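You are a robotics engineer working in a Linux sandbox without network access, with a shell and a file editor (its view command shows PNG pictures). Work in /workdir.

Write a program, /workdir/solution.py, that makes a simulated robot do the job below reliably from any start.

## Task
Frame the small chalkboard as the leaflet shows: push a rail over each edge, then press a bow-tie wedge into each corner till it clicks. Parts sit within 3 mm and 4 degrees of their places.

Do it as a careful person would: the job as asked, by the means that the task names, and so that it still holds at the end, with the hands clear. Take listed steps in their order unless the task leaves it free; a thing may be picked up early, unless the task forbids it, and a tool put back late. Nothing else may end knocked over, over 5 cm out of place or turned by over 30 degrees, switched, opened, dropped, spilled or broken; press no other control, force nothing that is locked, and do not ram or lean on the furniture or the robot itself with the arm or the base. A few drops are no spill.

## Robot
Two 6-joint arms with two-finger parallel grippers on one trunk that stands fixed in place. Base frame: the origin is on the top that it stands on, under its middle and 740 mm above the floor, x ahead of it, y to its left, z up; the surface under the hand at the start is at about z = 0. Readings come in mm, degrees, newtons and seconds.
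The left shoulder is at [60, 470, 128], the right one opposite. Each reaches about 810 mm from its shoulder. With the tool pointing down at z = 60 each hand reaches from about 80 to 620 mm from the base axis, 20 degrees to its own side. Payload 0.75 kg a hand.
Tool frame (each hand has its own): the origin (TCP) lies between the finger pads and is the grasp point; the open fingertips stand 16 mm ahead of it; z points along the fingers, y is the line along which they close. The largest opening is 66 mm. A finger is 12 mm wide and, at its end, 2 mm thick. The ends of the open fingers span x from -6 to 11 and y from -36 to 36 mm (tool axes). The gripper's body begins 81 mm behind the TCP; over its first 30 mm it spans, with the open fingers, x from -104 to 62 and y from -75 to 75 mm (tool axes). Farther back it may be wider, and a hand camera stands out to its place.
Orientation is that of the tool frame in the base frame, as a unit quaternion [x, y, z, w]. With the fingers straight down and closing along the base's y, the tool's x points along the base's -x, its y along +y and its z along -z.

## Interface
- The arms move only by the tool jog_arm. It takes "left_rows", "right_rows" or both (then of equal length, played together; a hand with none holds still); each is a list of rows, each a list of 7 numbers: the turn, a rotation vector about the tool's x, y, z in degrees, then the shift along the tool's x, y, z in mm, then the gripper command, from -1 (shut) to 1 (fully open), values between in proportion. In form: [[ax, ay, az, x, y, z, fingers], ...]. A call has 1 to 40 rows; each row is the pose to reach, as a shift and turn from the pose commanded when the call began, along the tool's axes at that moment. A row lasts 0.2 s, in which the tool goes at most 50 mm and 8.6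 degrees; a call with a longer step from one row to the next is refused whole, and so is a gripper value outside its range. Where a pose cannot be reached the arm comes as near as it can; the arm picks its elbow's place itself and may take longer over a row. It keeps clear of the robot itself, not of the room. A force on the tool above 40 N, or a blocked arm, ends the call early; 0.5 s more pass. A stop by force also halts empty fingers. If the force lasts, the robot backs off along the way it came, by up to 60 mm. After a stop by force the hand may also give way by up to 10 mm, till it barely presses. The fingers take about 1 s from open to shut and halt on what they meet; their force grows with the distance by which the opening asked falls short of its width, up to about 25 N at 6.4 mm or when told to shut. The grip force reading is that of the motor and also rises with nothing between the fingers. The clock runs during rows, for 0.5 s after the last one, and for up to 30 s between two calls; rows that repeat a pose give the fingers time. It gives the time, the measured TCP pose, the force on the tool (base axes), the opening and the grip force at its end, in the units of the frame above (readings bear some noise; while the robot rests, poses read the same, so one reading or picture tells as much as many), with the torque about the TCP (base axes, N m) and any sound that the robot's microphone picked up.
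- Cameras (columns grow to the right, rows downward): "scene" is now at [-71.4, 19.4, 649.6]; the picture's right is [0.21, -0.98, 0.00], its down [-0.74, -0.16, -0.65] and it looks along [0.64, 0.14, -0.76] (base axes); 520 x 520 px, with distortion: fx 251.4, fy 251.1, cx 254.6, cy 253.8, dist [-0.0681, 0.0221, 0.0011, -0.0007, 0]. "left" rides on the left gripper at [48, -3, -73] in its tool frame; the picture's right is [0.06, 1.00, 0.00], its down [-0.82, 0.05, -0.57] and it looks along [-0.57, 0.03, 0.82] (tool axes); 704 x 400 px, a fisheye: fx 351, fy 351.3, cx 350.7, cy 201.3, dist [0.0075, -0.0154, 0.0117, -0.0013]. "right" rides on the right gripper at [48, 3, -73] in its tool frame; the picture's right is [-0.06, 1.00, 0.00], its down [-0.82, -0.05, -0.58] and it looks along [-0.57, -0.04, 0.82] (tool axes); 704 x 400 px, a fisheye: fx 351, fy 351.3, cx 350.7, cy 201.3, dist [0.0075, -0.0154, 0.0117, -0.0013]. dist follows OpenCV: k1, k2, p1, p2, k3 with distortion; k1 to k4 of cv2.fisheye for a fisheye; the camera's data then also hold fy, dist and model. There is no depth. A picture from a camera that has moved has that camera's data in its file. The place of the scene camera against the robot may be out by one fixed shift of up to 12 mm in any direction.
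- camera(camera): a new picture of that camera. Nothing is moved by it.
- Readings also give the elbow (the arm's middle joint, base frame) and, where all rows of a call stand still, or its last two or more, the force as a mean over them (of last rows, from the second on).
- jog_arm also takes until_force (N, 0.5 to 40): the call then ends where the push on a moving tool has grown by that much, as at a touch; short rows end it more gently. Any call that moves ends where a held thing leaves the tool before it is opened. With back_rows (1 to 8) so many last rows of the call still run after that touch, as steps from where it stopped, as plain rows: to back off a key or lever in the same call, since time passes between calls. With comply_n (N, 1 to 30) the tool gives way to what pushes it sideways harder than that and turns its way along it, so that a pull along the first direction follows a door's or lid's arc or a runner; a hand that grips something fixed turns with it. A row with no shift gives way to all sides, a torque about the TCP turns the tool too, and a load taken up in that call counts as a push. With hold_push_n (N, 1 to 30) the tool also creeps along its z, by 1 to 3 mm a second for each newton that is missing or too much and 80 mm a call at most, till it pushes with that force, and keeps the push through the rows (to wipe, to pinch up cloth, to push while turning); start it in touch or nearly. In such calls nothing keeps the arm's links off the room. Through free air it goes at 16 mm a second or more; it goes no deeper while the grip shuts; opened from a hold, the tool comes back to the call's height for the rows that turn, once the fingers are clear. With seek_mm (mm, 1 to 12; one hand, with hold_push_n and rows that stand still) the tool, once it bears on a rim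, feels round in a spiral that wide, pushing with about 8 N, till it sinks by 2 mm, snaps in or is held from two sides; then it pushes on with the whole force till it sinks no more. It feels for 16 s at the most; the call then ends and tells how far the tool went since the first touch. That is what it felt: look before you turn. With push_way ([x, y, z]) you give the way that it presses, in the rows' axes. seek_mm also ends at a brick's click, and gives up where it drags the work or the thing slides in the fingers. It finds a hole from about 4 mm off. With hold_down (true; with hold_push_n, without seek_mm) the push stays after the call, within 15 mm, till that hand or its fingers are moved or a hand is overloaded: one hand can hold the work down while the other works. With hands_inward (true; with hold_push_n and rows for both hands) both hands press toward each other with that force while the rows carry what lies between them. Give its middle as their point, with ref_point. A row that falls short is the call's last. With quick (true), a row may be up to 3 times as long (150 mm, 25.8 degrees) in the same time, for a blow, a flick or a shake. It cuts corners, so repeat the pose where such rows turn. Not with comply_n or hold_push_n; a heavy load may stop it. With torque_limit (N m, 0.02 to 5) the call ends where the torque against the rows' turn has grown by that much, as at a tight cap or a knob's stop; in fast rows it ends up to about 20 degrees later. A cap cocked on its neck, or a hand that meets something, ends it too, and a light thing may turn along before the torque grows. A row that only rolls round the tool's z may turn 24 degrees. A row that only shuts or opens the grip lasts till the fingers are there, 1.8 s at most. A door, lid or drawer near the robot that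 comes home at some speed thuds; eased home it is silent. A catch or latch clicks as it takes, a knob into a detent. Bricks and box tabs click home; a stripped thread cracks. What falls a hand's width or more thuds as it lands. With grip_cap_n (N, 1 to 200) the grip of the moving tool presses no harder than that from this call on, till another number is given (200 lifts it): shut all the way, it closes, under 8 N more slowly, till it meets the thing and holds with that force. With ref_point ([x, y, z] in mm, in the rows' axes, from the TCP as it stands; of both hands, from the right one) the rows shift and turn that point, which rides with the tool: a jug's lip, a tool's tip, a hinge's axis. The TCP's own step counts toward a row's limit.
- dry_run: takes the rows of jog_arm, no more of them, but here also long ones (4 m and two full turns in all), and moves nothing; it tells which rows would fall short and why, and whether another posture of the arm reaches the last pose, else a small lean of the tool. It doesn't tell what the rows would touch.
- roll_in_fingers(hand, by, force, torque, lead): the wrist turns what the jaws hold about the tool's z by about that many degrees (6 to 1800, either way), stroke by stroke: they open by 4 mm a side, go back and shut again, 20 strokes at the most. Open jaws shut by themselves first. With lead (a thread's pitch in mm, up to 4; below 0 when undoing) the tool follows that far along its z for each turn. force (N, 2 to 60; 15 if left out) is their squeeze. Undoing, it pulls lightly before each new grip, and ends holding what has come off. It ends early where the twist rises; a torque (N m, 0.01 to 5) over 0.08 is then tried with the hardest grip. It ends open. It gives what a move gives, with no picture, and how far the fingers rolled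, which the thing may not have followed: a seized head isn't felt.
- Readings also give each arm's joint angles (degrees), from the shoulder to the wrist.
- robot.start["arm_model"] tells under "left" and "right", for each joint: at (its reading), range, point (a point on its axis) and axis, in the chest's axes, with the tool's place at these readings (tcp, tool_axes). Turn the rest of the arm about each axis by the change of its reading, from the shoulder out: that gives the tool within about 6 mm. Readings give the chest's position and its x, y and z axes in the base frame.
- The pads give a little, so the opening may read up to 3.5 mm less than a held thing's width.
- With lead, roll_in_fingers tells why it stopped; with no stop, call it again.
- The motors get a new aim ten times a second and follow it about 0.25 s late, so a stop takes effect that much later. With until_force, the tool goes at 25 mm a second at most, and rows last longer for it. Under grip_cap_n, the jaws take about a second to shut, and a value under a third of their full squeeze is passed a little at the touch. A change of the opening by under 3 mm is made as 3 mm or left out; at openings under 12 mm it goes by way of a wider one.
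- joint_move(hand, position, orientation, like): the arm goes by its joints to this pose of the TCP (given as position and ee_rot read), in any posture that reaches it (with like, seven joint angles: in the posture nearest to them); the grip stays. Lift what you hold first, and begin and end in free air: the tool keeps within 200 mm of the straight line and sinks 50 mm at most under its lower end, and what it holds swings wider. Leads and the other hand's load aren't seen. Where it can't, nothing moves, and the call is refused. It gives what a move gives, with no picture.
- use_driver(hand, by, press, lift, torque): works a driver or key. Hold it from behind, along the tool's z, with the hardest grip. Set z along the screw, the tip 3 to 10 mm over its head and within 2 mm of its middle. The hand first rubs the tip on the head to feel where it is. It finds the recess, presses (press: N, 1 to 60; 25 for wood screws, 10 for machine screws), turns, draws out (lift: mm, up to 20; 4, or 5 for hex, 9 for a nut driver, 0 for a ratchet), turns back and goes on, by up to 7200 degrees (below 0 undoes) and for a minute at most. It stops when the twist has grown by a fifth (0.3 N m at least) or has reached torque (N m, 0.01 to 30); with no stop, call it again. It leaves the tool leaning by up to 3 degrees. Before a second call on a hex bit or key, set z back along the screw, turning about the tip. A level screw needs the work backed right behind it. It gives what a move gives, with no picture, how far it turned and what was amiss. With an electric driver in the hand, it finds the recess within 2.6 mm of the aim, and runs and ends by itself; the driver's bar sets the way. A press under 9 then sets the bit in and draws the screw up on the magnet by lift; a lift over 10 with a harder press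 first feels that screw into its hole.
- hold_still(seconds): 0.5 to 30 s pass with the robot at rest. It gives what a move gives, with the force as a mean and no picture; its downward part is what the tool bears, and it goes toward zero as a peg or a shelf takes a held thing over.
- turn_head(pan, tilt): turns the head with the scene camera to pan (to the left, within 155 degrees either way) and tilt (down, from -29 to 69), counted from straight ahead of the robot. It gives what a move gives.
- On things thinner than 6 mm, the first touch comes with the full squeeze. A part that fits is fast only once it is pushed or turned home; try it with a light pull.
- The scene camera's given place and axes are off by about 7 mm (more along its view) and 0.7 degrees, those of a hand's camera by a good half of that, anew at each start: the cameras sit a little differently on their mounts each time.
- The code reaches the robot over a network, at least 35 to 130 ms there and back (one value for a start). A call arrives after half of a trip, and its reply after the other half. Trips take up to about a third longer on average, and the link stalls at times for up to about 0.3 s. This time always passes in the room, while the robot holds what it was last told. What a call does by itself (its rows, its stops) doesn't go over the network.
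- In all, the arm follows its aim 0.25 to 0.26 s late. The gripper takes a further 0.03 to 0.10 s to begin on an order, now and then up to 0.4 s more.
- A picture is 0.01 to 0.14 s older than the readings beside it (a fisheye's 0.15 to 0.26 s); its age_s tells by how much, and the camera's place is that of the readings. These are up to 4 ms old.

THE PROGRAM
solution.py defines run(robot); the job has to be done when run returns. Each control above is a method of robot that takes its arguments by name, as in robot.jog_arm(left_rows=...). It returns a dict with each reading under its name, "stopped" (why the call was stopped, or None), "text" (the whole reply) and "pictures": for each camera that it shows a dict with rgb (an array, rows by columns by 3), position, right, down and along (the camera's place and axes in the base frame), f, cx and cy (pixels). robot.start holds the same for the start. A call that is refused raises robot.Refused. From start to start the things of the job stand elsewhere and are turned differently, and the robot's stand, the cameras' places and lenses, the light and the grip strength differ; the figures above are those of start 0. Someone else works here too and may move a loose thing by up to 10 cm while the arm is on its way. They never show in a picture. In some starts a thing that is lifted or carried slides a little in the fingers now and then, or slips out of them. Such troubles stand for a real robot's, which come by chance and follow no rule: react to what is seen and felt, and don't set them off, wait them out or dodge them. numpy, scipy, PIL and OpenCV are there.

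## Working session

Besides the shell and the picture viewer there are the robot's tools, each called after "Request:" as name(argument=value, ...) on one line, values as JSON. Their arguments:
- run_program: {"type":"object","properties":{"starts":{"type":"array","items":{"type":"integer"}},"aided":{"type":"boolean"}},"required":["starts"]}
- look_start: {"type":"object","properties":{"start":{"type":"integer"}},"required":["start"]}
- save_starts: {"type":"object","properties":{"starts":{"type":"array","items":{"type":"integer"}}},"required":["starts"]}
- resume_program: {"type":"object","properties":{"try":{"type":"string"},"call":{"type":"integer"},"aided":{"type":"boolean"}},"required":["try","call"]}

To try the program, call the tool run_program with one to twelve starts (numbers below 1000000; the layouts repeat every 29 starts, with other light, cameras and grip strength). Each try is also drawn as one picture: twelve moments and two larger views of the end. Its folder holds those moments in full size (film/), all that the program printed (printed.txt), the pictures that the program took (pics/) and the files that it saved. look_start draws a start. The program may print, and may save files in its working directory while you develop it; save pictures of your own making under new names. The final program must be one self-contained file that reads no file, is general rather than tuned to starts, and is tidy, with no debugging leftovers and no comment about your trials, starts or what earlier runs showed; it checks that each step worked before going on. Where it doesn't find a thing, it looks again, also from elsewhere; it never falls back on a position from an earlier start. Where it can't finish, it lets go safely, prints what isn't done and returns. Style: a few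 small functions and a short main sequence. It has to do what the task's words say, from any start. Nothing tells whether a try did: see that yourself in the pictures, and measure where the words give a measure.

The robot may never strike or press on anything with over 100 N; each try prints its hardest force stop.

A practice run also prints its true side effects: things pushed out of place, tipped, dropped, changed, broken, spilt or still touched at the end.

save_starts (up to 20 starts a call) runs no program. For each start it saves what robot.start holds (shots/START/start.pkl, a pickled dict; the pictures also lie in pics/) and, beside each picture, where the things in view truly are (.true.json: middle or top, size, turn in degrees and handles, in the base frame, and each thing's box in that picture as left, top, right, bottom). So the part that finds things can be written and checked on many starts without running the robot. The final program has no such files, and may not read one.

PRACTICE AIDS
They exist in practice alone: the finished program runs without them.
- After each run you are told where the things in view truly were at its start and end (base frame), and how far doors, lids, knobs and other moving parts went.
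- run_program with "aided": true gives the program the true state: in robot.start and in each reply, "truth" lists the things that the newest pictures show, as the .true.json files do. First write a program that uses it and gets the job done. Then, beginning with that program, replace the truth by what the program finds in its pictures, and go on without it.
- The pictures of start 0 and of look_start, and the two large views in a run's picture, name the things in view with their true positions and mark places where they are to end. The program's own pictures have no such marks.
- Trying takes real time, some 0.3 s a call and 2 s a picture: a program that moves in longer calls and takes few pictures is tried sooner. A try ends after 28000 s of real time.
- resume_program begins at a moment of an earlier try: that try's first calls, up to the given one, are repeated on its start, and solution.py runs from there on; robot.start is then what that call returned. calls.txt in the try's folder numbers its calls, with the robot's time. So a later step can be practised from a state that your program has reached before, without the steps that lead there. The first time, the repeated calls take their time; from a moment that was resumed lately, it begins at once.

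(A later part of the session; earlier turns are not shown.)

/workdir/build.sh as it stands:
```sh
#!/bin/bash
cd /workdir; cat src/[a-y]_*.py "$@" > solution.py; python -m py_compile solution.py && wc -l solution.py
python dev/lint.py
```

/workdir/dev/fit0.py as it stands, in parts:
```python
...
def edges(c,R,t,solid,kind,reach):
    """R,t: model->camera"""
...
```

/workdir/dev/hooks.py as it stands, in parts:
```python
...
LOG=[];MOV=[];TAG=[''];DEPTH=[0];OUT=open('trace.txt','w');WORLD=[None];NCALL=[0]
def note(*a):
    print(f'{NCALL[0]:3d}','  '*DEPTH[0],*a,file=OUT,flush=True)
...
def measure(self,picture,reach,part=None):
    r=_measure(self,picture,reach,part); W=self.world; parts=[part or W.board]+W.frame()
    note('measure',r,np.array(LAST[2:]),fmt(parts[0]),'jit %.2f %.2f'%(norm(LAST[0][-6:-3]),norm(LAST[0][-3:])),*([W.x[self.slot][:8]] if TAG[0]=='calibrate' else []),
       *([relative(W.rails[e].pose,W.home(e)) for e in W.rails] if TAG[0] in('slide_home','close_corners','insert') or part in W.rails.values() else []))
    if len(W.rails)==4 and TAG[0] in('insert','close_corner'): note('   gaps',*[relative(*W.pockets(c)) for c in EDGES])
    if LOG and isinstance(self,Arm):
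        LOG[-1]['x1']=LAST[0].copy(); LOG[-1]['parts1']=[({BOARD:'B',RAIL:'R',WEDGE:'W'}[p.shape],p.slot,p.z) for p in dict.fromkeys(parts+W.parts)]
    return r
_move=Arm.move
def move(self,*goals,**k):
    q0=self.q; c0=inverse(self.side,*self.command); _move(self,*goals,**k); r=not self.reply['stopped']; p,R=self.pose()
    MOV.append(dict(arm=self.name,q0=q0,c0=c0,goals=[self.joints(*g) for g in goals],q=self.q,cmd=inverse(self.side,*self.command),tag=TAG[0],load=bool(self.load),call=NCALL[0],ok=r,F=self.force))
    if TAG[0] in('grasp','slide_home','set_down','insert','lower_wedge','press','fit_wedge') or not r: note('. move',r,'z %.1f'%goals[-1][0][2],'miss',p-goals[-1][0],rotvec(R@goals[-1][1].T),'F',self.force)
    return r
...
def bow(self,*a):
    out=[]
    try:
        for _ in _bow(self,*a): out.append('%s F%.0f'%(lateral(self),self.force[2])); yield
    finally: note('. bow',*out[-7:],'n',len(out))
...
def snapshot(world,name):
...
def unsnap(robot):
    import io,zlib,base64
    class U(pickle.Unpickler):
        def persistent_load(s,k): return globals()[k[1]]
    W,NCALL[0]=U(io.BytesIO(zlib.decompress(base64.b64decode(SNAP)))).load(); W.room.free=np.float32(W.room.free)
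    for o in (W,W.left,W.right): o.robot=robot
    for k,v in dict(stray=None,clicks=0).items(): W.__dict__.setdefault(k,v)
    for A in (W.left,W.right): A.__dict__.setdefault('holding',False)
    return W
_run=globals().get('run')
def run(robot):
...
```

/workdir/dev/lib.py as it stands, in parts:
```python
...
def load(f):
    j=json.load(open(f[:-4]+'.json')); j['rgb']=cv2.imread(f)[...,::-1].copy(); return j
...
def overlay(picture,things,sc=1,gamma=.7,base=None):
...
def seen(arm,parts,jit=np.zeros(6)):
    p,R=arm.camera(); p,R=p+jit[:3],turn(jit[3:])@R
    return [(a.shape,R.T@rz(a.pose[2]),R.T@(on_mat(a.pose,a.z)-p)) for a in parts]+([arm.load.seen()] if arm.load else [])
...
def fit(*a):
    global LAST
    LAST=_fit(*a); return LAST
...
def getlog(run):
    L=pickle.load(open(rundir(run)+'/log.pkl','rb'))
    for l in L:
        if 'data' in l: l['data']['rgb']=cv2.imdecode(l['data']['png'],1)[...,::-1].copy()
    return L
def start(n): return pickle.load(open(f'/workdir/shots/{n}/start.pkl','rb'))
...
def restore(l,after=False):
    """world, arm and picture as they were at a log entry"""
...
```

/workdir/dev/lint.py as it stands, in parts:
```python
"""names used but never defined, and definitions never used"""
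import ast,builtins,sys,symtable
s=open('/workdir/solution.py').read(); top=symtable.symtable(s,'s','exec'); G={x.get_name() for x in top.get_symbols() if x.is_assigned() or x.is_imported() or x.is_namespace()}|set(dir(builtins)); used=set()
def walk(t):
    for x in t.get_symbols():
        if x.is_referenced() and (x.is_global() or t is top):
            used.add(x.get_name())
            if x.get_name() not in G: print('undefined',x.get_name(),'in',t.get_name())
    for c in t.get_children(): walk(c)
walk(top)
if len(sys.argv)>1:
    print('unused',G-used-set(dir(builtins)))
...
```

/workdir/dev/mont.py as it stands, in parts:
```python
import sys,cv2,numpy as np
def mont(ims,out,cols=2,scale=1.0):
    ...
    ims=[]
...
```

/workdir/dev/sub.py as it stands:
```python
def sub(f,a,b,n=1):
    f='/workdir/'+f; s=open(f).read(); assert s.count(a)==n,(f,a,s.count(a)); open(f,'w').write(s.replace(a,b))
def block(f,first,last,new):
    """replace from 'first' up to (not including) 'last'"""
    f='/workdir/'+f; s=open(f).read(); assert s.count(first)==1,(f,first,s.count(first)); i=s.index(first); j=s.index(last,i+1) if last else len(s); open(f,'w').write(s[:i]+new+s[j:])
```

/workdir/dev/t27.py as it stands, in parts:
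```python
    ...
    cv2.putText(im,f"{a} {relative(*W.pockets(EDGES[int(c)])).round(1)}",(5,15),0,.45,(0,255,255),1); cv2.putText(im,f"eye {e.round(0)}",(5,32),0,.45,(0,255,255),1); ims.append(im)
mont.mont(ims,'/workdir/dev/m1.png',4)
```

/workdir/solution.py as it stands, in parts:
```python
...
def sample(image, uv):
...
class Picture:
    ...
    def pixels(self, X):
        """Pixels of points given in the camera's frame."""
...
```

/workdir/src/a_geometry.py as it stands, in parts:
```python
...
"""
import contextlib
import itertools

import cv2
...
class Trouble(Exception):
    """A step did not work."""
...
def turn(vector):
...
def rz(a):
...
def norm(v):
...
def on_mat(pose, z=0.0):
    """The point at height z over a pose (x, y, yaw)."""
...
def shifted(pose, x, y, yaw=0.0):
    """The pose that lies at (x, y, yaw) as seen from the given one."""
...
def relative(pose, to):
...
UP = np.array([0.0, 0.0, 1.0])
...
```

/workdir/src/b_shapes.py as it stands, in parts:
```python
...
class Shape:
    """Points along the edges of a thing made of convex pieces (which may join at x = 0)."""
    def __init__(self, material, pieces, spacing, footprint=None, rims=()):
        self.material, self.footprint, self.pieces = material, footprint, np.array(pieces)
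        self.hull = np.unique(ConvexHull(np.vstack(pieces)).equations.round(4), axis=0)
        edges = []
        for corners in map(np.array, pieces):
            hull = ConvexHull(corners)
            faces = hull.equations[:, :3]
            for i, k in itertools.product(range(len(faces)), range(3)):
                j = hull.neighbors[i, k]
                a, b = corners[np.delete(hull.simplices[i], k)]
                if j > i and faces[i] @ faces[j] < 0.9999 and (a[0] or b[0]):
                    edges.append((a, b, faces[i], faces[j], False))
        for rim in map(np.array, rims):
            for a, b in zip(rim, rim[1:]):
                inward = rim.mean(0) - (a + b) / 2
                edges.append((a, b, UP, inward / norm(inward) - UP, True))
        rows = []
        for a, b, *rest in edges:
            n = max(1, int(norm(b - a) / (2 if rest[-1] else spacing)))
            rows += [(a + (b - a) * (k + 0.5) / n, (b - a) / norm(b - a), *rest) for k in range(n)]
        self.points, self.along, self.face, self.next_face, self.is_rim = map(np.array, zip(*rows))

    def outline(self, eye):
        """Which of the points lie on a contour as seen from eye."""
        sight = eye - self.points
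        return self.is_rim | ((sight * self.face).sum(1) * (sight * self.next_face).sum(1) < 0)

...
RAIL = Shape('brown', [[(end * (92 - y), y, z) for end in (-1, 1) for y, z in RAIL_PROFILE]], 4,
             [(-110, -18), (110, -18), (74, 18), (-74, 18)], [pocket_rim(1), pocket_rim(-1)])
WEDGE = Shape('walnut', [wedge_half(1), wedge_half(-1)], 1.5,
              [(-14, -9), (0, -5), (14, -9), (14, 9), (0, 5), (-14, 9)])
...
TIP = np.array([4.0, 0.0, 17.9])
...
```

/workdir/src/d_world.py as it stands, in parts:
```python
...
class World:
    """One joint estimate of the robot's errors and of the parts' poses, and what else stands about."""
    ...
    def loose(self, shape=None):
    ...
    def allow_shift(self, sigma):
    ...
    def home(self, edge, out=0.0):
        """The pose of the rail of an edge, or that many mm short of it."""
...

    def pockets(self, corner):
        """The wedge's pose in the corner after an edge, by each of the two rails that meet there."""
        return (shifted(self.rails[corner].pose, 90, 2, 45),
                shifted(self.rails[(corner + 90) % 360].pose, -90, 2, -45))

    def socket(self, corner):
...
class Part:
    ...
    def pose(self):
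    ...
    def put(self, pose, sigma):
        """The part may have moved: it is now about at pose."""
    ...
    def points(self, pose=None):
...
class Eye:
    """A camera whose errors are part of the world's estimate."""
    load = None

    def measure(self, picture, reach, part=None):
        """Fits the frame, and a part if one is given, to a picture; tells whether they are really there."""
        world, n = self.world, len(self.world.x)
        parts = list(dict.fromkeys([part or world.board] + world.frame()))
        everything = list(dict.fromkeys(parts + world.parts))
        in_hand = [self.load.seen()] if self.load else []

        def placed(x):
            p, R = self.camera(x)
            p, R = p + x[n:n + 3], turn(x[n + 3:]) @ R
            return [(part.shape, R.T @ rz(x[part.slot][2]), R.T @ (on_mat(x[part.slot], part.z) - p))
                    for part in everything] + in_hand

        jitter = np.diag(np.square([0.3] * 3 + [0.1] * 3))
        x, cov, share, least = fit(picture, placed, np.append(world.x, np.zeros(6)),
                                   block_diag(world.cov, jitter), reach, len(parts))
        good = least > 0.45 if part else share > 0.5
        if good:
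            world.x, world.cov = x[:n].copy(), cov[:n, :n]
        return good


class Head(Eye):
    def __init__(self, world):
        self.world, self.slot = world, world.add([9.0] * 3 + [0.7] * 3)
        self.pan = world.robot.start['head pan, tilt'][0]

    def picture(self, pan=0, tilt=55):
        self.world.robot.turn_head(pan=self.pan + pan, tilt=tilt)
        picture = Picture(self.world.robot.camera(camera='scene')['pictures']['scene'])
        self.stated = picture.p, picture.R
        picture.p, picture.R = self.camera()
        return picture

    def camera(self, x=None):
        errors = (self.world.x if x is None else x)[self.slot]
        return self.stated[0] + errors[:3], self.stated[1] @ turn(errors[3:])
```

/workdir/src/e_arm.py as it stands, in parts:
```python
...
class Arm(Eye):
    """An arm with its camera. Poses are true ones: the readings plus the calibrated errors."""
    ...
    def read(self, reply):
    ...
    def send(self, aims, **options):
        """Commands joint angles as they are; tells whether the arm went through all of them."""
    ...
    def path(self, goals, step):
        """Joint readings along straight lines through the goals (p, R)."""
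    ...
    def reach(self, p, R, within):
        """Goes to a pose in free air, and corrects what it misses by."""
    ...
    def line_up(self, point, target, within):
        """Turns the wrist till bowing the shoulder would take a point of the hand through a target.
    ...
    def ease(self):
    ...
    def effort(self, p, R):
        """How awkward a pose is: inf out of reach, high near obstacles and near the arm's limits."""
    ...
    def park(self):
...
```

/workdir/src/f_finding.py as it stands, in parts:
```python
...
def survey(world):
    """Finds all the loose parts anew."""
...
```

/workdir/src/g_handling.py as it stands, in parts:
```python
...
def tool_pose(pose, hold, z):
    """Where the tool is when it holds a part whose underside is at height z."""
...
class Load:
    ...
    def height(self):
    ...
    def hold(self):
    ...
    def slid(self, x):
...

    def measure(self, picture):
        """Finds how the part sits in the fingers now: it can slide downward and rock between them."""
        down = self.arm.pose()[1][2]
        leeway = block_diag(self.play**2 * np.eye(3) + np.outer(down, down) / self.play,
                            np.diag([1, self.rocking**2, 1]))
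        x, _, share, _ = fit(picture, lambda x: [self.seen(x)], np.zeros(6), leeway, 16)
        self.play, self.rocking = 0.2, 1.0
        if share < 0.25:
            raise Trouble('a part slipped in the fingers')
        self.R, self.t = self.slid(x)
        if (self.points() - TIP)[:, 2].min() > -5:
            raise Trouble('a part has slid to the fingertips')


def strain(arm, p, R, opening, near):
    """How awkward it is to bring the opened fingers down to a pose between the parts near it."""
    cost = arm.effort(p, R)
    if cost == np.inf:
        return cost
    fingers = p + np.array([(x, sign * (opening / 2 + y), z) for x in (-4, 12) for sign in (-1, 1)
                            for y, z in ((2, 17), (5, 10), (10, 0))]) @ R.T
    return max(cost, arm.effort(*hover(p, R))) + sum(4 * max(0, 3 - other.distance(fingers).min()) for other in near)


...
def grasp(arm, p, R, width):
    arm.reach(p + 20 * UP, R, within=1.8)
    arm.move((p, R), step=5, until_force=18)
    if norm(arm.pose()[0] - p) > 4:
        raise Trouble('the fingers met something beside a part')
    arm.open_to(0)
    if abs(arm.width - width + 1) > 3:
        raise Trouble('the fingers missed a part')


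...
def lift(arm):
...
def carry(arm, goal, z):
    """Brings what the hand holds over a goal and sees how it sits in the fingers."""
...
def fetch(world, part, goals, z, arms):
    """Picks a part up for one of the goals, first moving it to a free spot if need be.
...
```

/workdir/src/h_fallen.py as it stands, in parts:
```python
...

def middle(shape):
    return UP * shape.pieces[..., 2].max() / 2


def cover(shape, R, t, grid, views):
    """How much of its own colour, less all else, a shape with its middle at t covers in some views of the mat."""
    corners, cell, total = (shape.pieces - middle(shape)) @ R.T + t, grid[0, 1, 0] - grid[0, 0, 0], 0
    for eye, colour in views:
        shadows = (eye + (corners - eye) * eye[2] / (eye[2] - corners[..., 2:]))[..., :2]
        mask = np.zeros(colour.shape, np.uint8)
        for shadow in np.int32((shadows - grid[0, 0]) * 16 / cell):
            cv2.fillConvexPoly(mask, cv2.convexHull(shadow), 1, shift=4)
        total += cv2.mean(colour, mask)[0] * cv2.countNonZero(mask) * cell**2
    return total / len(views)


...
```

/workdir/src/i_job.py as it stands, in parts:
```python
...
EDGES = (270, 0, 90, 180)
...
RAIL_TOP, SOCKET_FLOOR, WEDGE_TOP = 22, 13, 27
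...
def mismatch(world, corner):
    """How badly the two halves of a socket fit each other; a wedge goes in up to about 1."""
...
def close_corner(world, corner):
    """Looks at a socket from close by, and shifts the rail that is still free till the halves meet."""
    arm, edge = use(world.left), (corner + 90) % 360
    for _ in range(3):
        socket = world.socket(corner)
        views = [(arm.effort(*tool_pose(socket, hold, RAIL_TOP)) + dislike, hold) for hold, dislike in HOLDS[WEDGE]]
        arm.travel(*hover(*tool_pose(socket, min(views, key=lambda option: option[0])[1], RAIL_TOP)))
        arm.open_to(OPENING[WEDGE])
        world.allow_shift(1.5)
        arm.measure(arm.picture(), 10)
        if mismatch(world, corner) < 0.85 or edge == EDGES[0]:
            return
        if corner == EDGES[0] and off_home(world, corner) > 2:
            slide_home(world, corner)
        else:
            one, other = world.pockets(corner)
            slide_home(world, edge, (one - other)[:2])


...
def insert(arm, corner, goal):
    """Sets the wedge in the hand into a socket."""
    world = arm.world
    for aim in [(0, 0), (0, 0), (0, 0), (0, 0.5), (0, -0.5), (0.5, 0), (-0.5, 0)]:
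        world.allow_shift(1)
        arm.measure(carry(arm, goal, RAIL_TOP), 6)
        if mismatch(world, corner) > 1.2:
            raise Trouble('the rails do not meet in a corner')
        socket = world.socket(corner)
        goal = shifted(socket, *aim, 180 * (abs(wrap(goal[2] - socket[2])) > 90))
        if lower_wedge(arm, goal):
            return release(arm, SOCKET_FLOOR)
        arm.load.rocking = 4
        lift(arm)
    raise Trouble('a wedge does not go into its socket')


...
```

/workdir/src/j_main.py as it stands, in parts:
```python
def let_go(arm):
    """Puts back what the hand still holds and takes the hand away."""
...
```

```bash
cd /workdir; cp -r src /workdir/dev/src_035; cat > /tmp/ed.py <<'E'
import sys; sys.path.insert(0,'/workdir/dev')
from sub import *
sub('src/b_shapes.py',"n = max(1, int(norm(b - a) / (2 if rest[-1] else spacing)))","n = max(1, int(norm(b - a) / (1 if rest[-1] else spacing)))")
sub('src/b_shapes.py',"""    def outline(self, eye):
""","""    def only(self, kept):
        \"\"\"The same shape with just some of its points.\"\"\"
        shape = copy.copy(self)
        for name in 'points', 'along', 'face', 'next_face', 'is_rim':
            setattr(shape, name, getattr(self, name)[kept])
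        return shape

    def outline(self, eye):
""")
sub('src/b_shapes.py',"WEDGE = Shape(","POCKETS = [RAIL.only(RAIL.is_rim & (end * RAIL.points[:, 0] > 0)) for end in (1, -1)]\nWEDGE = Shape(")
sub('src/b_shapes.py',"        self.hull = np.unique(","        self.middle = UP * self.pieces[..., 2].max() / 2\n        self.hull = np.unique(")
sub('src/a_geometry.py',"import contextlib\n","import contextlib\nimport copy\n")
block('src/h_fallen.py',"def middle(shape):","def cover(","")
import re
s=open('/workdir/src/h_fallen.py').read(); s=re.sub(r'middle\(([a-z.]+)\)',r'\1.middle',s); open('/workdir/src/h_fallen.py','w').write(s)
sub('src/d_world.py',"""        return good


class Head""","""        return good

    def measure_socket(self, picture, corner):
        \"\"\"Measures the frame, and then each half of one socket by its rim alone.\"\"\"
        self.measure(picture, 10)
        rails, (p, R) = self.world.meeting(corner), self.camera()

        def placed(x):
            return [(pocket, R.T @ rz(rail.pose[2]), R.T @ (on_mat(rail.pose[:2] + shift) - p))
                    for pocket, rail, shift in zip(POCKETS, rails, x.reshape(2, 2))] + self.in_hand()

        x, _, share, _ = fit(picture, placed, np.zeros(4), np.eye(4), 6, 2)
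        if share < 0.4:
            raise Trouble('a socket is not to be seen')
        for rail, shift in zip(rails, x.reshape(2, 2)):
            rail.put(rail.pose + [*shift, 0], 0.3)


class Head""")
sub('src/d_world.py',"        in_hand = [self.load.seen()] if self.load else []\n","        in_hand = self.in_hand()\n")
sub('src/d_world.py',"""    load = None

""","""    load = None

    def in_hand(self):
        return [self.load.seen()] if self.load else []

""")
sub('src/d_world.py',"""    def pockets(self, corner):
        \"\"\"The wedge's pose in the corner after an edge, by each of the two rails that meet there.\"\"\"
        return (shifted(self.rails[corner].pose, 90, 2, 45),
                shifted(self.rails[(corner + 90) % 360].pose, -90, 2, -45))
""","""    def meeting(self, corner):
        \"\"\"The two rails of a corner, which is named after the edge that it follows.\"\"\"
        return self.rails[corner], self.rails[(corner + 90) % 360]

    def pockets(self, corner):
        \"\"\"The wedge's pose in a corner by each of its two rails.\"\"\"
        return [shifted(rail.pose, 90 * end, 2, 45 * end) for rail, end in zip(self.meeting(corner), (1, -1))]
""")
block('src/g_handling.py',"    def measure(self, picture):","def strain(",'''    def measure(self, picture):
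        """Finds how the part sits now: square between the fingers, where it can slide downward and rock."""
        middle, gripped = self.part.shape.middle, self.R[:, abs(self.R[1]).argmax()]
        centre = (self.t + self.R @ middle) * [1, 0, 1]
        self.R = turn(np.degrees(np.cross(gripped, [0, np.sign(gripped[1]), 0]))) @ self.R
        self.t = centre - self.R @ middle
        down = self.arm.pose()[1][2]
        leeway = block_diag(np.diag([self.play, 0.08, self.play])**2 + np.outer(down, down) / self.play,
                            np.diag([0.15, self.rocking, 0.15])**2)
        x, _, share, _ = fit(picture, lambda x: [self.seen(x)], np.zeros(6), leeway, 16)
        if share < 0.25:
            raise Trouble('a part slipped in the fingers')
        self.play, self.rocking = 0.2 if share > 0.7 else 0.8, 1.0
        self.R, self.t = self.slid(x)
        if (self.points() - TIP)[:, 2].min() > -3.5:
            raise Trouble('a part has slid to the fingertips')


''')
sub('src/g_handling.py',"""    arm.move((p, R), step=5, until_force=18)
    if norm(arm.pose()[0] - p) > 4:
""","""    for _ in range(3):
        arm.move((p, R), step=5, until_force=18)
        if arm.reply['stopped'] or arm.pose()[0][2] < p[2] + 1.5:
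            break
    if norm(arm.pose()[0] - p) > 4:
""")
sub('src/i_job.py',"        arm.measure(arm.picture(), 10)\n","        arm.measure_socket(arm.picture(), corner)\n")
sub('src/i_job.py',"arm.measure(carry(arm, goal, RAIL_TOP), 6)","arm.measure_socket(carry(arm, goal, RAIL_TOP), corner)")
E
python /tmp/ed.py; cd dev; cat > t29.py <<'E'
"""local socket fits and load fits on logged pictures"""
from lib import *
for run in sys.argv[1:]:
    print(run)
    for l in getlog(run):
        if l['tag'] in('close_corner','carry','insert') and sum(p[0]=='R' for p in l['parts'])==4:
            W,A,P=restore(l,False)
            rails=[p for p in W.parts if p.shape is RAIL]
            W.rails={e:min(rails,key=lambda r:norm((r.pose-W.home(e))[:2])) for e in EDGES}
            p,R=A.pose(); c=min(EDGES,key=lambda c:norm(W.socket(c)[:2]-(p+R[:,2]*50)[:2]))
            if norm(W.socket(c)[:2]-(p+R[:,2]*50)[:2])>30: continue
            s=''
            if A.load:
                A.load.play,A.load.rocking=.8,3; t=A.load.t+A.load.R@WEDGE.middle
                try: A.load.measure(P)
                except Trouble as e: s=str(e)
                s+=' load %s %s %.1f'%(np.array(LAST[2:]),A.load.t+A.load.R@WEDGE.middle,LAST[0][4])
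            W.allow_shift(1); x,cv=W.x.copy(),W.cov.copy(); A.measure(P,10); g=relative(*W.pockets(c)); s0=W.socket(c); W.x,W.cov=x,cv
            A.measure_socket(P,c)
            print(l['call'],c,'glob',g[:2],'loc',relative(*W.pockets(c))[:2],'moved',relative(W.socket(c),s0)[:2],'sh %.2f'%LAST[2],s)
E
python t29.py 35/3 35/5 35/7 35/1
```

```text
35/3Traceback (most recent call last):
  File "/workdir/dev/t29.py", line 20, in <module>
    print(l['call'],c,'glob',g[:2],'loc',relative(*W.pockets(c))[:2],'moved',relative(W.socket(c),s0)[:2],'sh %.2f'%LAST[2],s)
                                                                                                                    ^^^^
NameError: name 'LAST' is not defined
```

```bash
cd /workdir/dev; sed -i 's/LAST/lib.LAST/g; s/^from lib import \*/from lib import *\nimport lib/' t29.py; python t29.py 35/3 35/5 35/7 35/1
```

```text
35/3
235 270 glob [-0.6  -2.66] loc [-0.64 -2.69] moved [ 0.01 -0.06] sh 1.00 
259 270 glob [ 0.09 -0.99] loc [ 0.08 -1.02] moved [ 0.1  -0.09] sh 1.00 
274 270 glob [ 0.19 -1.02] loc [ 0.15 -1.08] moved [ 0.04 -0.07] sh 1.00  load [0.76 0.42] [ 3.58 -0.02 15.45] -1.3
292 270 glob [ 0.07 -1.3 ] loc [ 0.03 -1.36] moved [ 0.15 -0.15] sh 1.00  load [0.64 0.33] [ 3.47 -0.02 15.51] -1.1
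348 0 glob [-0.26 -1.29] loc [-0.29 -1.3 ] moved [0.   0.02] sh 1.00 
372 0 glob [-0.14  0.92] loc [-0.18  0.94] moved [-0.02  0.1 ] sh 1.00 
387 0 glob [-0.08  0.97] loc [-0.1   0.92] moved [0.05 0.06] sh 1.00  load [0.97 0.97] [ 4.56 -0.01 16.4 ] -0.4
411 0 glob [-0.02  0.93] loc [-0.05  0.91] moved [-0.05  0.27] sh 1.00  load [0.87 0.87] [ 4.41 -0.02 16.38] -0.2
456 0 glob [-0.1   1.03] loc [-0.17  0.99] moved [0.08 0.13] sh 1.00  load [0.9  0.88] [ 4.35 -0.02 16.3 ] -0.4
485 0 glob [-0.14  1.05] loc [-0.17  1.  ] moved [ 0.02 -0.12] sh 1.00  load [0.92 0.9 ] [ 4.45 -0.   16.21] -0.1
515 0 glob [-0.11  1.06] loc [-0.15  1.04] moved [-0.01  0.04] sh 1.00  load [0.92 0.88] [ 4.5  -0.01 16.41] -0.2
583 90 glob [-0.97  1.  ] loc [-1.03  0.93] moved [ 0.05 -0.21] sh 1.00 
599 90 glob [-1.06  1.08] loc [-1.1   1.06] moved [ 0.12 -0.28] sh 1.00  load [0.75 0.45] [ 3.86 -0.01 14.89] -1.4
647 180 glob [-0.25  0.32] loc [-0.3   0.27] moved [ 0.01 -0.06] sh 1.00 
663 180 glob [0.06 0.43] loc [-0.23  0.2 ] moved [ 0.05 -0.25] sh 1.00  load [0.72 0.21] [ 5.3  -0.   12.65] -2.1
685 180 glob [-0.24  0.28] loc [-0.38  0.2 ] moved [-0.   -0.11] sh 1.00  load [0.82 0.58] [ 5.25 -0.01 12.44] -1.7
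710 180 glob [-0.18  0.31] loc [-0.28  0.24] moved [-0.06 -0.13] sh 1.00  load [0.63 0.29] [ 5.23 -0.01 12.69] -0.4
739 180 glob [-0.41  0.29] loc [-0.49  0.34] moved [-0.02 -0.11] sh 1.00  load [0.62 0.14] [ 5.27 -0.   12.51] -0.8
35/5
217 270 glob [ 0.11 -0.97] loc [ 0.1  -1.01] moved [ 0.08 -0.03] sh 1.00 
233 270 glob [-0.46 -0.99] loc [-0.27 -0.98] moved [-0.05 -0.18] sh 1.00  load [0.85 0.12] [ 1.8  -0.02 16.54] 0.2
274 0 glob [-0.19  1.22] loc [-0.22  1.22] moved [-0.04  0.03] sh 1.00 
298 0 glob [-3.74  1.32] loc [-3.74  1.33] moved [-0.01 -0.02] sh 1.00 
323 0 glob [-0.2  -1.67] loc [-0.23 -1.66] moved [0.04 0.02] sh 1.00 
340 0 glob [-1.44  1.1 ] loc [-1.47  1.1 ] moved [0.   0.01] sh 1.00 
355 0 glob [-1.49  1.07] loc [-1.56  1.02] moved [-0.05 -0.11] sh 1.00  load [0.76 0.25] [ 4.76 -0.01 13.08] -0.2
381 0 glob [-1.44  0.59] loc [-1.45  0.56] moved [ 0.01 -0.32] sh 1.00  load [0.74 0.25] [ 4.62 -0.01 12.89] 0.1
408 0 glob [-1.51  0.33] loc [-1.55  0.29] moved [-0.06  0.09] sh 1.00  load [0.74 0.25] [ 4.85 -0.01 13.21] -0.1
436 0 glob [-1.46  0.03] loc [-1.5 -0. ] moved [-0.   -0.01] sh 1.00  load [0.69 0.25] [ 4.81 -0.01 13.12] 0.0
469 0 glob [-1.29 -0.2 ] loc [-1.35 -0.2 ] moved [ 0.01 -0.  ] sh 0.99  load [0.74 0.25] [ 4.7  -0.02 13.12] 0.0
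490 0 glob [-1.58 -0.49] loc [-1.62 -0.51] moved [ 0.02 -0.03] sh 0.99  load [0.68 0.42] [ 6.28 -0.04 15.83] -1.5
512 0 glob [-1.52 -0.52] loc [-1.57 -0.52] moved [-0.05  0.11] sh 0.98  load [0.7 0.5] [ 6.08 -0.03 16.48] -0.3
35/7
230 270 glob [ 0.37 -1.11] loc [ 0.29 -1.1 ] moved [ 0.05 -0.13] sh 0.95 
246 270 glob [ 0.11 -1.04] loc [ 0.59 -1.24] moved [-0.26  0.02] sh 0.95  load [0.94 0.94] [ 3.93  0.01 15.77] -0.0
261 270 glob [ 0.34 -1.09] loc [ 0.96 -1.3 ] moved [-0.25  0.18] sh 0.96  load [0.94 0.91] [ 3.93 -0.01 15.6 ] -0.1
279 270 glob [ 0.25 -1.01] loc [ 0.48 -1.1 ] moved [0.02 0.1 ] sh 1.00  load [0.88 0.88] [ 3.99 -0.05 15.54] -0.8
319 0 glob [0.33 0.11] loc [0.12 0.07] moved [-0.04  0.08] sh 0.98 
339 0 glob [0.05 0.14] loc [0.01 0.11] moved [-0.06 -0.18] sh 1.00  load [0.8  0.74] [ 4.25 -0.   18.06] -0.3
366 0 glob [0.17 0.21] loc [0.06 0.21] moved [-0.03  0.13] sh 1.00  load [0.88 0.85] [ 4.35 -0.03 17.88] -0.4
412 90 glob [-0.75 -0.93] loc [-0.82 -0.87] moved [ 0.05 -0.15] sh 0.99 
429 90 glob [0.02 0.85] loc [-0.08  0.94] moved [ 0.01 -0.13] sh 1.00 
445 90 glob [0.05 0.78] loc [-0.02  0.8 ] moved [ 0.06 -0.35] sh 0.94  load [0.82 0.62] [ 3.16 -0.03 13.62] -0.3
494 180 glob [-1.22  2.18] loc [-1.3   2.17] moved [-0.03 -0.06] sh 1.00 
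529 180 glob [-1.15  1.97] loc [-1.27  1.99] moved [ 0.01 -0.23] sh 1.00  load [0.84 0.75] [ 4.42 -0.04 13.15] -0.9
35/1
234 270 glob [ 0.33 -3.78] loc [ 0.3 -3.8] moved [0.06 0.16] sh 0.99 
254 270 glob [-1.39 -0.87] loc [-1.41 -0.93] moved [0.06 0.13] sh 0.99 
270 270 glob [-1.44 -0.97] loc [-1.5  -0.94] moved [0.12 0.1 ] sh 1.00  load [0.75 0.44] [ 4.69 -0.02 15.76] -2.5
321 0 glob [ 0.2  -1.04] loc [ 0.14 -1.01] moved [-0.02  0.04] sh 1.00 
339 0 glob [-0.02 -1.08] loc [-0.06 -1.1 ] moved [-0.02 -0.07] sh 1.00  load [0.88 0.85] [ 3.77 -0.04 20.49] -1.7
359 0 glob [ 0.09 -1.12] loc [ 0.05 -1.09] moved [0.04 0.15] sh 1.00  load [0.79 0.74] [ 3.84 -0.03 20.59] -1.1
376 0 glob [-0.15 -1.14] loc [-0.11 -1.13] moved [-0.05 -0.13] sh 1.00  load [0.86 0.75] [ 3.78 -0.03 20.7 ] -1.5
397 0 glob [ 0.04 -1.17] loc [-0.02 -1.14] moved [0.   0.07] sh 1.00  load [0.8  0.69] [ 3.73 -0.05 20.92] -0.7
```

```bash
cd /workdir/dev; cat > t30.py <<'E'
"""t30.py run/start:call ... load fits with found edges"""
from lib import *
import mont,lib
ims=[];L={}
for a in sys.argv[1:]:
    if a.count(':')!=1: continue
    run,call=a.split(':'); L[run]=L.get(run) or getlog(run)
    l=[l for l in L[run] if l['call']==int(call)][0]; W,A,P=restore(l,False)
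    A.load.play,A.load.rocking=.8,3; A.load.measure(P); sh=np.array(lib.LAST[2:]); shape,R,t=A.load.seen(); sc=3.6
    im=overlay(P,[],sc,base='walnut' if 'map' in sys.argv else None); i,uv,n,iv=P.edges(shape,R,t,[],3)
    if 'raw' not in sys.argv:
        for u in P.pixels(shape.points[iv]@R.T+t): cv2.circle(im,np.int32(((u+.5)*sc-.5)*16),14,(0,0,255),-1,cv2.LINE_AA,4)
        for u in uv: cv2.circle(im,np.int32(((u+.5)*sc-.5)*16),14,(0,255,0),-1,cv2.LINE_AA,4)
    c=np.int32(P.pixels(t+R@WEDGE.middle)*sc); im=im[c[1]-190:c[1]+190,c[0]-260:c[0]+260].copy()
    cv2.putText(im,f"{a} {sh}",(5,15),0,.5,(0,255,255),1); ims.append(im)
mont.mont(ims,'/workdir/dev/m1.png',3)
E
python t30.py 35/3:274 35/3:387 35/3:739 35/5:233 35/5:355 35/7:246 35/7:445 35/1:270 35/1:339
```

```text
(no output)
```

View /workdir/dev/m1.png

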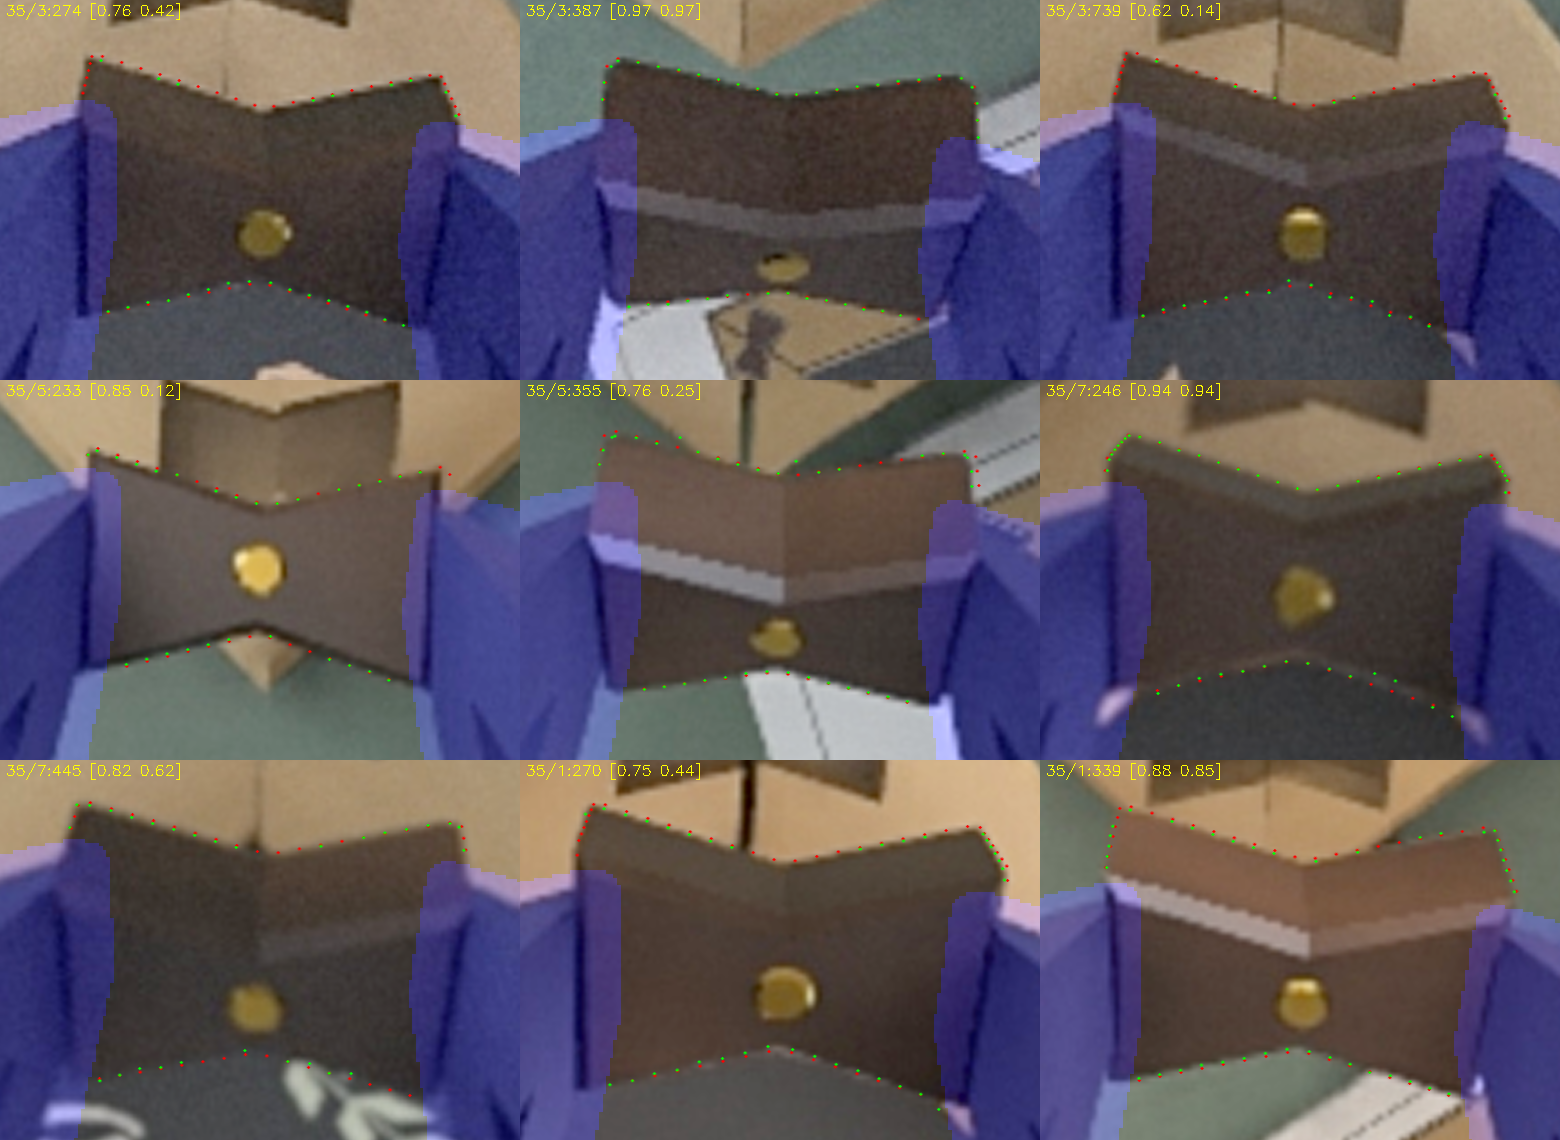

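```bash
cd /workdir; cat > /tmp/ed.py <<'E'
import sys; sys.path.insert(0,'/workdir/dev')
from sub import *
block('src/c_pictures.py',"        drop = np.nan_to_num(drop)\n","        peak = np.argmax(slope","""        colours = np.nan_to_num(sample(self.rgb, lines))
        slope = norm(gaussian_filter1d(colours, 1.2, axis=1, order=1, mode='nearest'))
        # A wedge's faces take on the colour of what is near, so right at its contour any contrast counts.
        drop = np.nan_to_num(np.maximum(drop, slope / 13) if shape is WEDGE and reach <= 6 else drop)
        rows, columns = np.arange(len(uv)), np.arange(len(s))
        k = np.argmax(drop * np.exp(-0.5 * (s / reach)**2) * (abs(s) <= reach), 1)
""")
E
python /tmp/ed.py; cd dev; python t29.py 35/3 35/5 35/7 35/1 | grep "load\|^35/" | sed 's/glob.*load//'; python t30.py 35/3:274 35/3:739 35/5:233 35/5:355 35/1:270 35/1:339
```

```text
35/3
274 270  [0.89 0.5 ] [ 3.61 -0.03 15.37] -2.0
292 270  [0.89 0.5 ] [ 3.44 -0.04 15.56] -1.3
387 0  [1.03 1.  ] [ 4.56 -0.01 16.41] -0.4
411 0  [0.97 0.75] [ 4.4  -0.02 16.41] -0.4
456 0  [1.   0.88] [ 4.35 -0.02 16.32] -0.5
485 0  [0.97 0.97] [ 4.46 -0.   16.23] -0.0
515 0  [1.   0.88] [ 4.5  -0.01 16.42] -0.4
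599 90  [0.84 0.5 ] [ 3.88 -0.03 14.87] -1.7
663 180  [1. 1.] [ 5.44 -0.03 12.36] -2.7
685 180  [0.98 0.97] [ 5.32 -0.03 12.32] -2.2
710 180  [0.98 0.97] [ 5.3  -0.04 12.55] -0.7
739 180  [0.94 0.91] [ 5.34 -0.04 12.37] -1.1
35/5
233 270  [0.91 0.12] [ 1.78 -0.02 16.58] 0.2
355 0  [0.79 0.38] [ 4.79 -0.   13.05] -0.3
381 0  [0.79 0.25] [ 4.62 -0.01 12.9 ] 0.1
408 0  [0.74 0.25] [ 4.86 -0.01 13.18] -0.2
436 0  [0.72 0.25] [ 4.83 -0.01 13.09] 0.0
469 0  [0.77 0.25] [ 4.72 -0.01 13.11] 0.1
490 0  [0.7  0.42] [ 6.29 -0.04 15.82] -1.6
512 0  [0.7 0.5] [ 6.09 -0.03 16.47] -0.3
35/7
246 270  [0.96 0.94] [ 3.95  0.01 15.74] -0.0
261 270  [0.94 0.91] [ 3.92 -0.01 15.61] 0.0
279 270  [0.9  0.88] [ 3.99 -0.05 15.54] -0.7
339 0  [0.84 0.79] [ 4.24 -0.   18.04] -0.4
366 0  [0.88 0.85] [ 4.35 -0.03 17.88] -0.4
445 90  [0.85 0.75] [ 3.14 -0.04 13.63] -0.3
529 180  [0.98 0.94] [ 4.49 -0.05 13.04] -1.2
35/1
270 270  [0.98 0.88] [ 4.72 -0.04 15.7 ] -2.9
339 0  [0.92 0.91] [ 3.78 -0.04 20.46] -1.9
359 0  [0.9  0.88] [ 3.82 -0.03 20.44] -2.1
376 0  [0.92 0.88] [ 3.78 -0.03 20.7 ] -1.6
397 0  [0.88 0.81] [ 3.74 -0.05 20.9 ] -1.0
```

View /workdir/dev/m1.png

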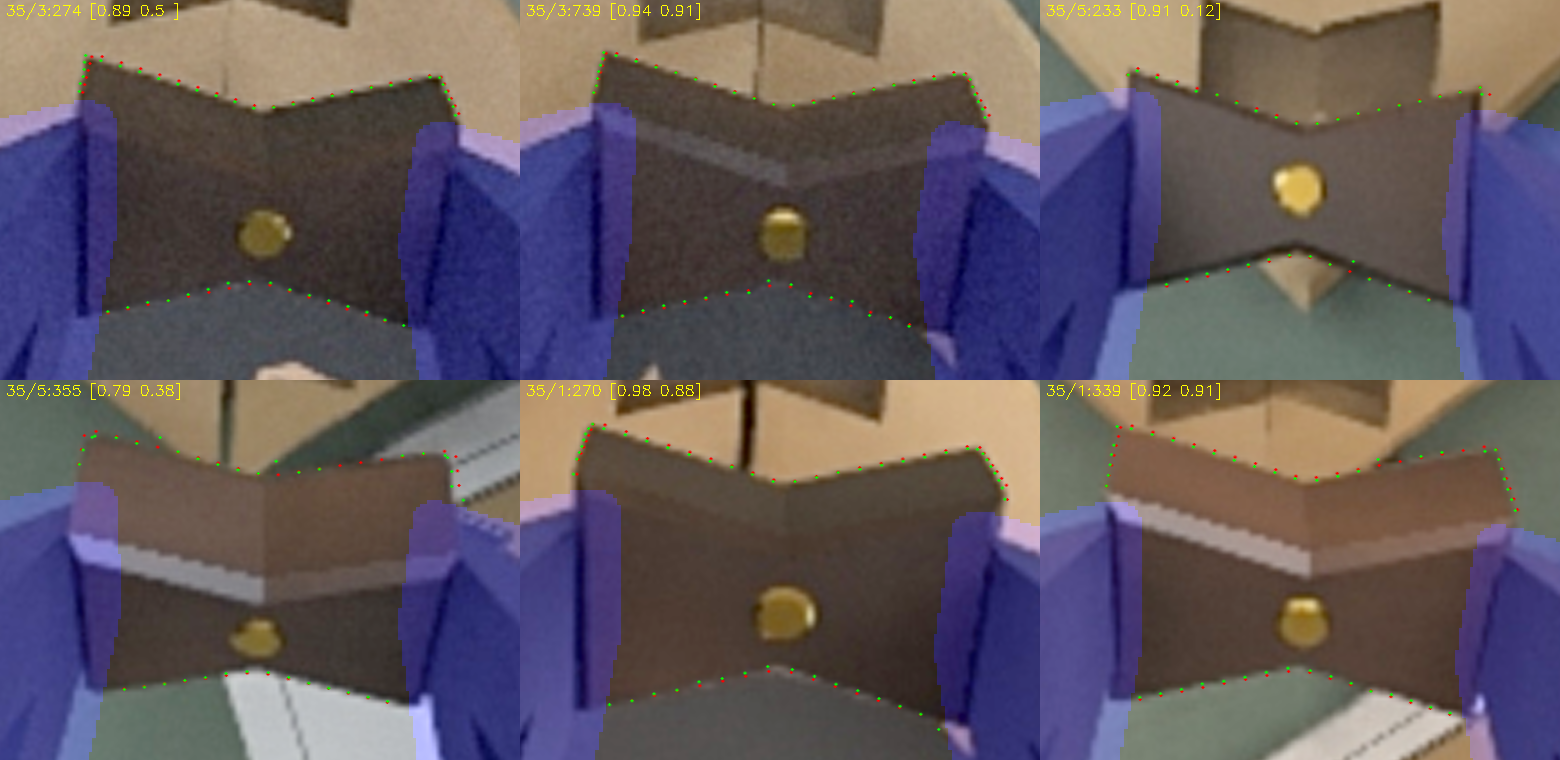

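```bash
cd /workdir; cat > /tmp/ed.py <<'E'
import sys; sys.path.insert(0,'/workdir/dev')
from sub import *
sub('src/g_handling.py',"np.diag([self.play, 0.08, self.play])**2","np.diag([self.play, 0.25, self.play])**2")
sub('src/g_handling.py',"np.diag([0.15, self.rocking, 0.15])**2","np.diag([0.3, self.rocking, 0.3])**2")
sub('dev/hooks.py',"_run=globals().get('run')","""_attempt=attempt
def attempt(world,step,*a):
    if step is not find_board: world.step=(step.__name__,*a); snapshot(world,str(NCALL[0]))
    return _attempt(world,step,*a)
def go_on(robot):
    world=unsnap(robot); steps=[(f,e) for f in('fit_rail','fit_wedge') for e in EDGES]
    for f,e in steps[steps.index(world.step):]: attempt(world,globals()[f],e)
    world.left.park(); print('The chalkboard is framed.')
_run=globals().get('run')""")
sub('dev/hooks.py',"    for k,v in dict(stray=None","    if not W.right.calibrated: robot.start['pictures']=robot._r.camera(camera='right')['pictures']\n    for k,v in dict(stray=None")
sub('dev/hooks.py',"""    note('measure',r,""","""    if TAG[0] not in('insert','close_corner'): note('measure',r,""")
sub('dev/hooks.py',"""    if len(W.rails)==4 and TAG[0] in('insert','close_corner'): note('   gaps',*[relative(*W.pockets(c)) for c in EDGES])
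""","")
sub('dev/hooks.py',"_move=Arm.move\n","""_ms=Eye.measure_socket
def ms(self,picture,corner):
    _ms(self,picture,corner); W=self.world; note('   gaps',*[relative(*W.pockets(c)) for c in EDGES],'share %.2f'%LAST[2]); LOG[-1]['x1']=np.append(W.x,np.zeros(6))
Eye.measure_socket=ms
_move=Arm.move
""")
E
python /tmp/ed.py; cat > dev/e15.py <<'E'
def stir(arm,radius,circles,sink=0,decay=False):
    aim=arm.aim; n=8*circles; rows=[]
    for k in range(1,n+1):
        r=radius*min(1,k/2,(n-k)/(n*.5) if decay else (n-k)/2)
        rows.append(aim+np.array([0,sink*min(1,k/(n-2)),0,r*np.cos(k*np.pi/4),1.15*r*np.sin(k*np.pi/4),0]))
    arm.send(rows)
def main(robot):
    world=World(robot); attempt(world,find_board)
    for e in EDGES: attempt(world,fit_rail,e)
    world.step=('fit_wedge',270); snapshot(world,str(NCALL[0]))
    trial(world)
def trial(world):
    survey(world); socket=world.socket(180)
    wedge=min(world.loose(WEDGE),key=lambda part: norm(part.pose[:2]-[330,330]))
    arm,goal=fetch(world,wedge,[socket,socket+[0,0,180]],RAIL_TOP-6,[world.left]); load=arm.load
    for corner in (180,90,270):
        socket=world.socket(corner)
        flip=min((0,180),key=lambda f:arm.effort(*tool_pose(socket+[0,0,f],load.hold(),22)))
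        G=lambda: world.socket(corner)+[0,0,flip]
        def st(): return '%s,%.1fF%.0f'%(','.join('%.1f'%v for v in relative(load.pose(),G())[:2]),load.height(),arm.force[2])
        for mode,off in [('push',(0,.8)),('dither',(0,.8)),('eased',(0,.8)),('push',(.8,0)),('dither',(.8,0)),('eased',(.8,0))]:
            world.allow_shift(1); s0=world.socket(corner); arm.measure_socket(carry(arm,G(),RAIL_TOP),corner); out=[]
            print(corner,NCALL[0],mode,off,'gap',relative(*world.pockets(corner)).round(1),'moved',relative(world.socket(corner),s0)[:2].round(1),'tilt',((arm.pose()[1]@load.R)[2,:2]*57).round(1))
            if mismatch(world,corner)>1.6: break
            goal=shifted(G(),*off)
            arm.reach(*tool_pose(goal,load.hold(),RAIL_TOP+10),within=3)
            arm.line_up(load.t,on_mat(goal,RAIL_TOP),.35)
            for _ in arm.bow(.2,30):
                if load.height()<RAIL_TOP+4: out.append(st())
                if load.height()<RAIL_TOP-3 or arm.force[2]>(16 if mode=='push' else 6): break
                if load.height()>RAIL_TOP+5: arm.line_up(load.t,on_mat(goal,RAIL_TOP),.45)
                elif mode=='dither': break
            if mode=='dither':
                for k in range(16):
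                    stir(arm,.42,2,.13); out.append(st())
                    if load.height()<RAIL_TOP-3 or arm.force[2]>10: break
            if mode=='eased':
                for r in (.45,.7,1):
                    if load.height()<RAIL_TOP-3: break
                    arm.ease(); out.append('|'+st()); stir(arm,r,3,0,True); out.append(st()+'|')
                    for _ in arm.bow(.2,8):
                        out.append(st())
                        if load.height()<RAIL_TOP-3 or arm.force[2]>6: break
            print('    ',load.height()<RAIL_TOP-3,*out[-16:])
            arm.ease(); load.rocking=3; lift(arm)
    let_go(arm)
E
./build.sh dev/hooks.py dev/e15.py
```

```text
1590 solution.py
undefined LAST in fit
undefined LAST in measure
undefined LAST in ms
undefined LAST in lm
undefined SNAP in unsnap
```

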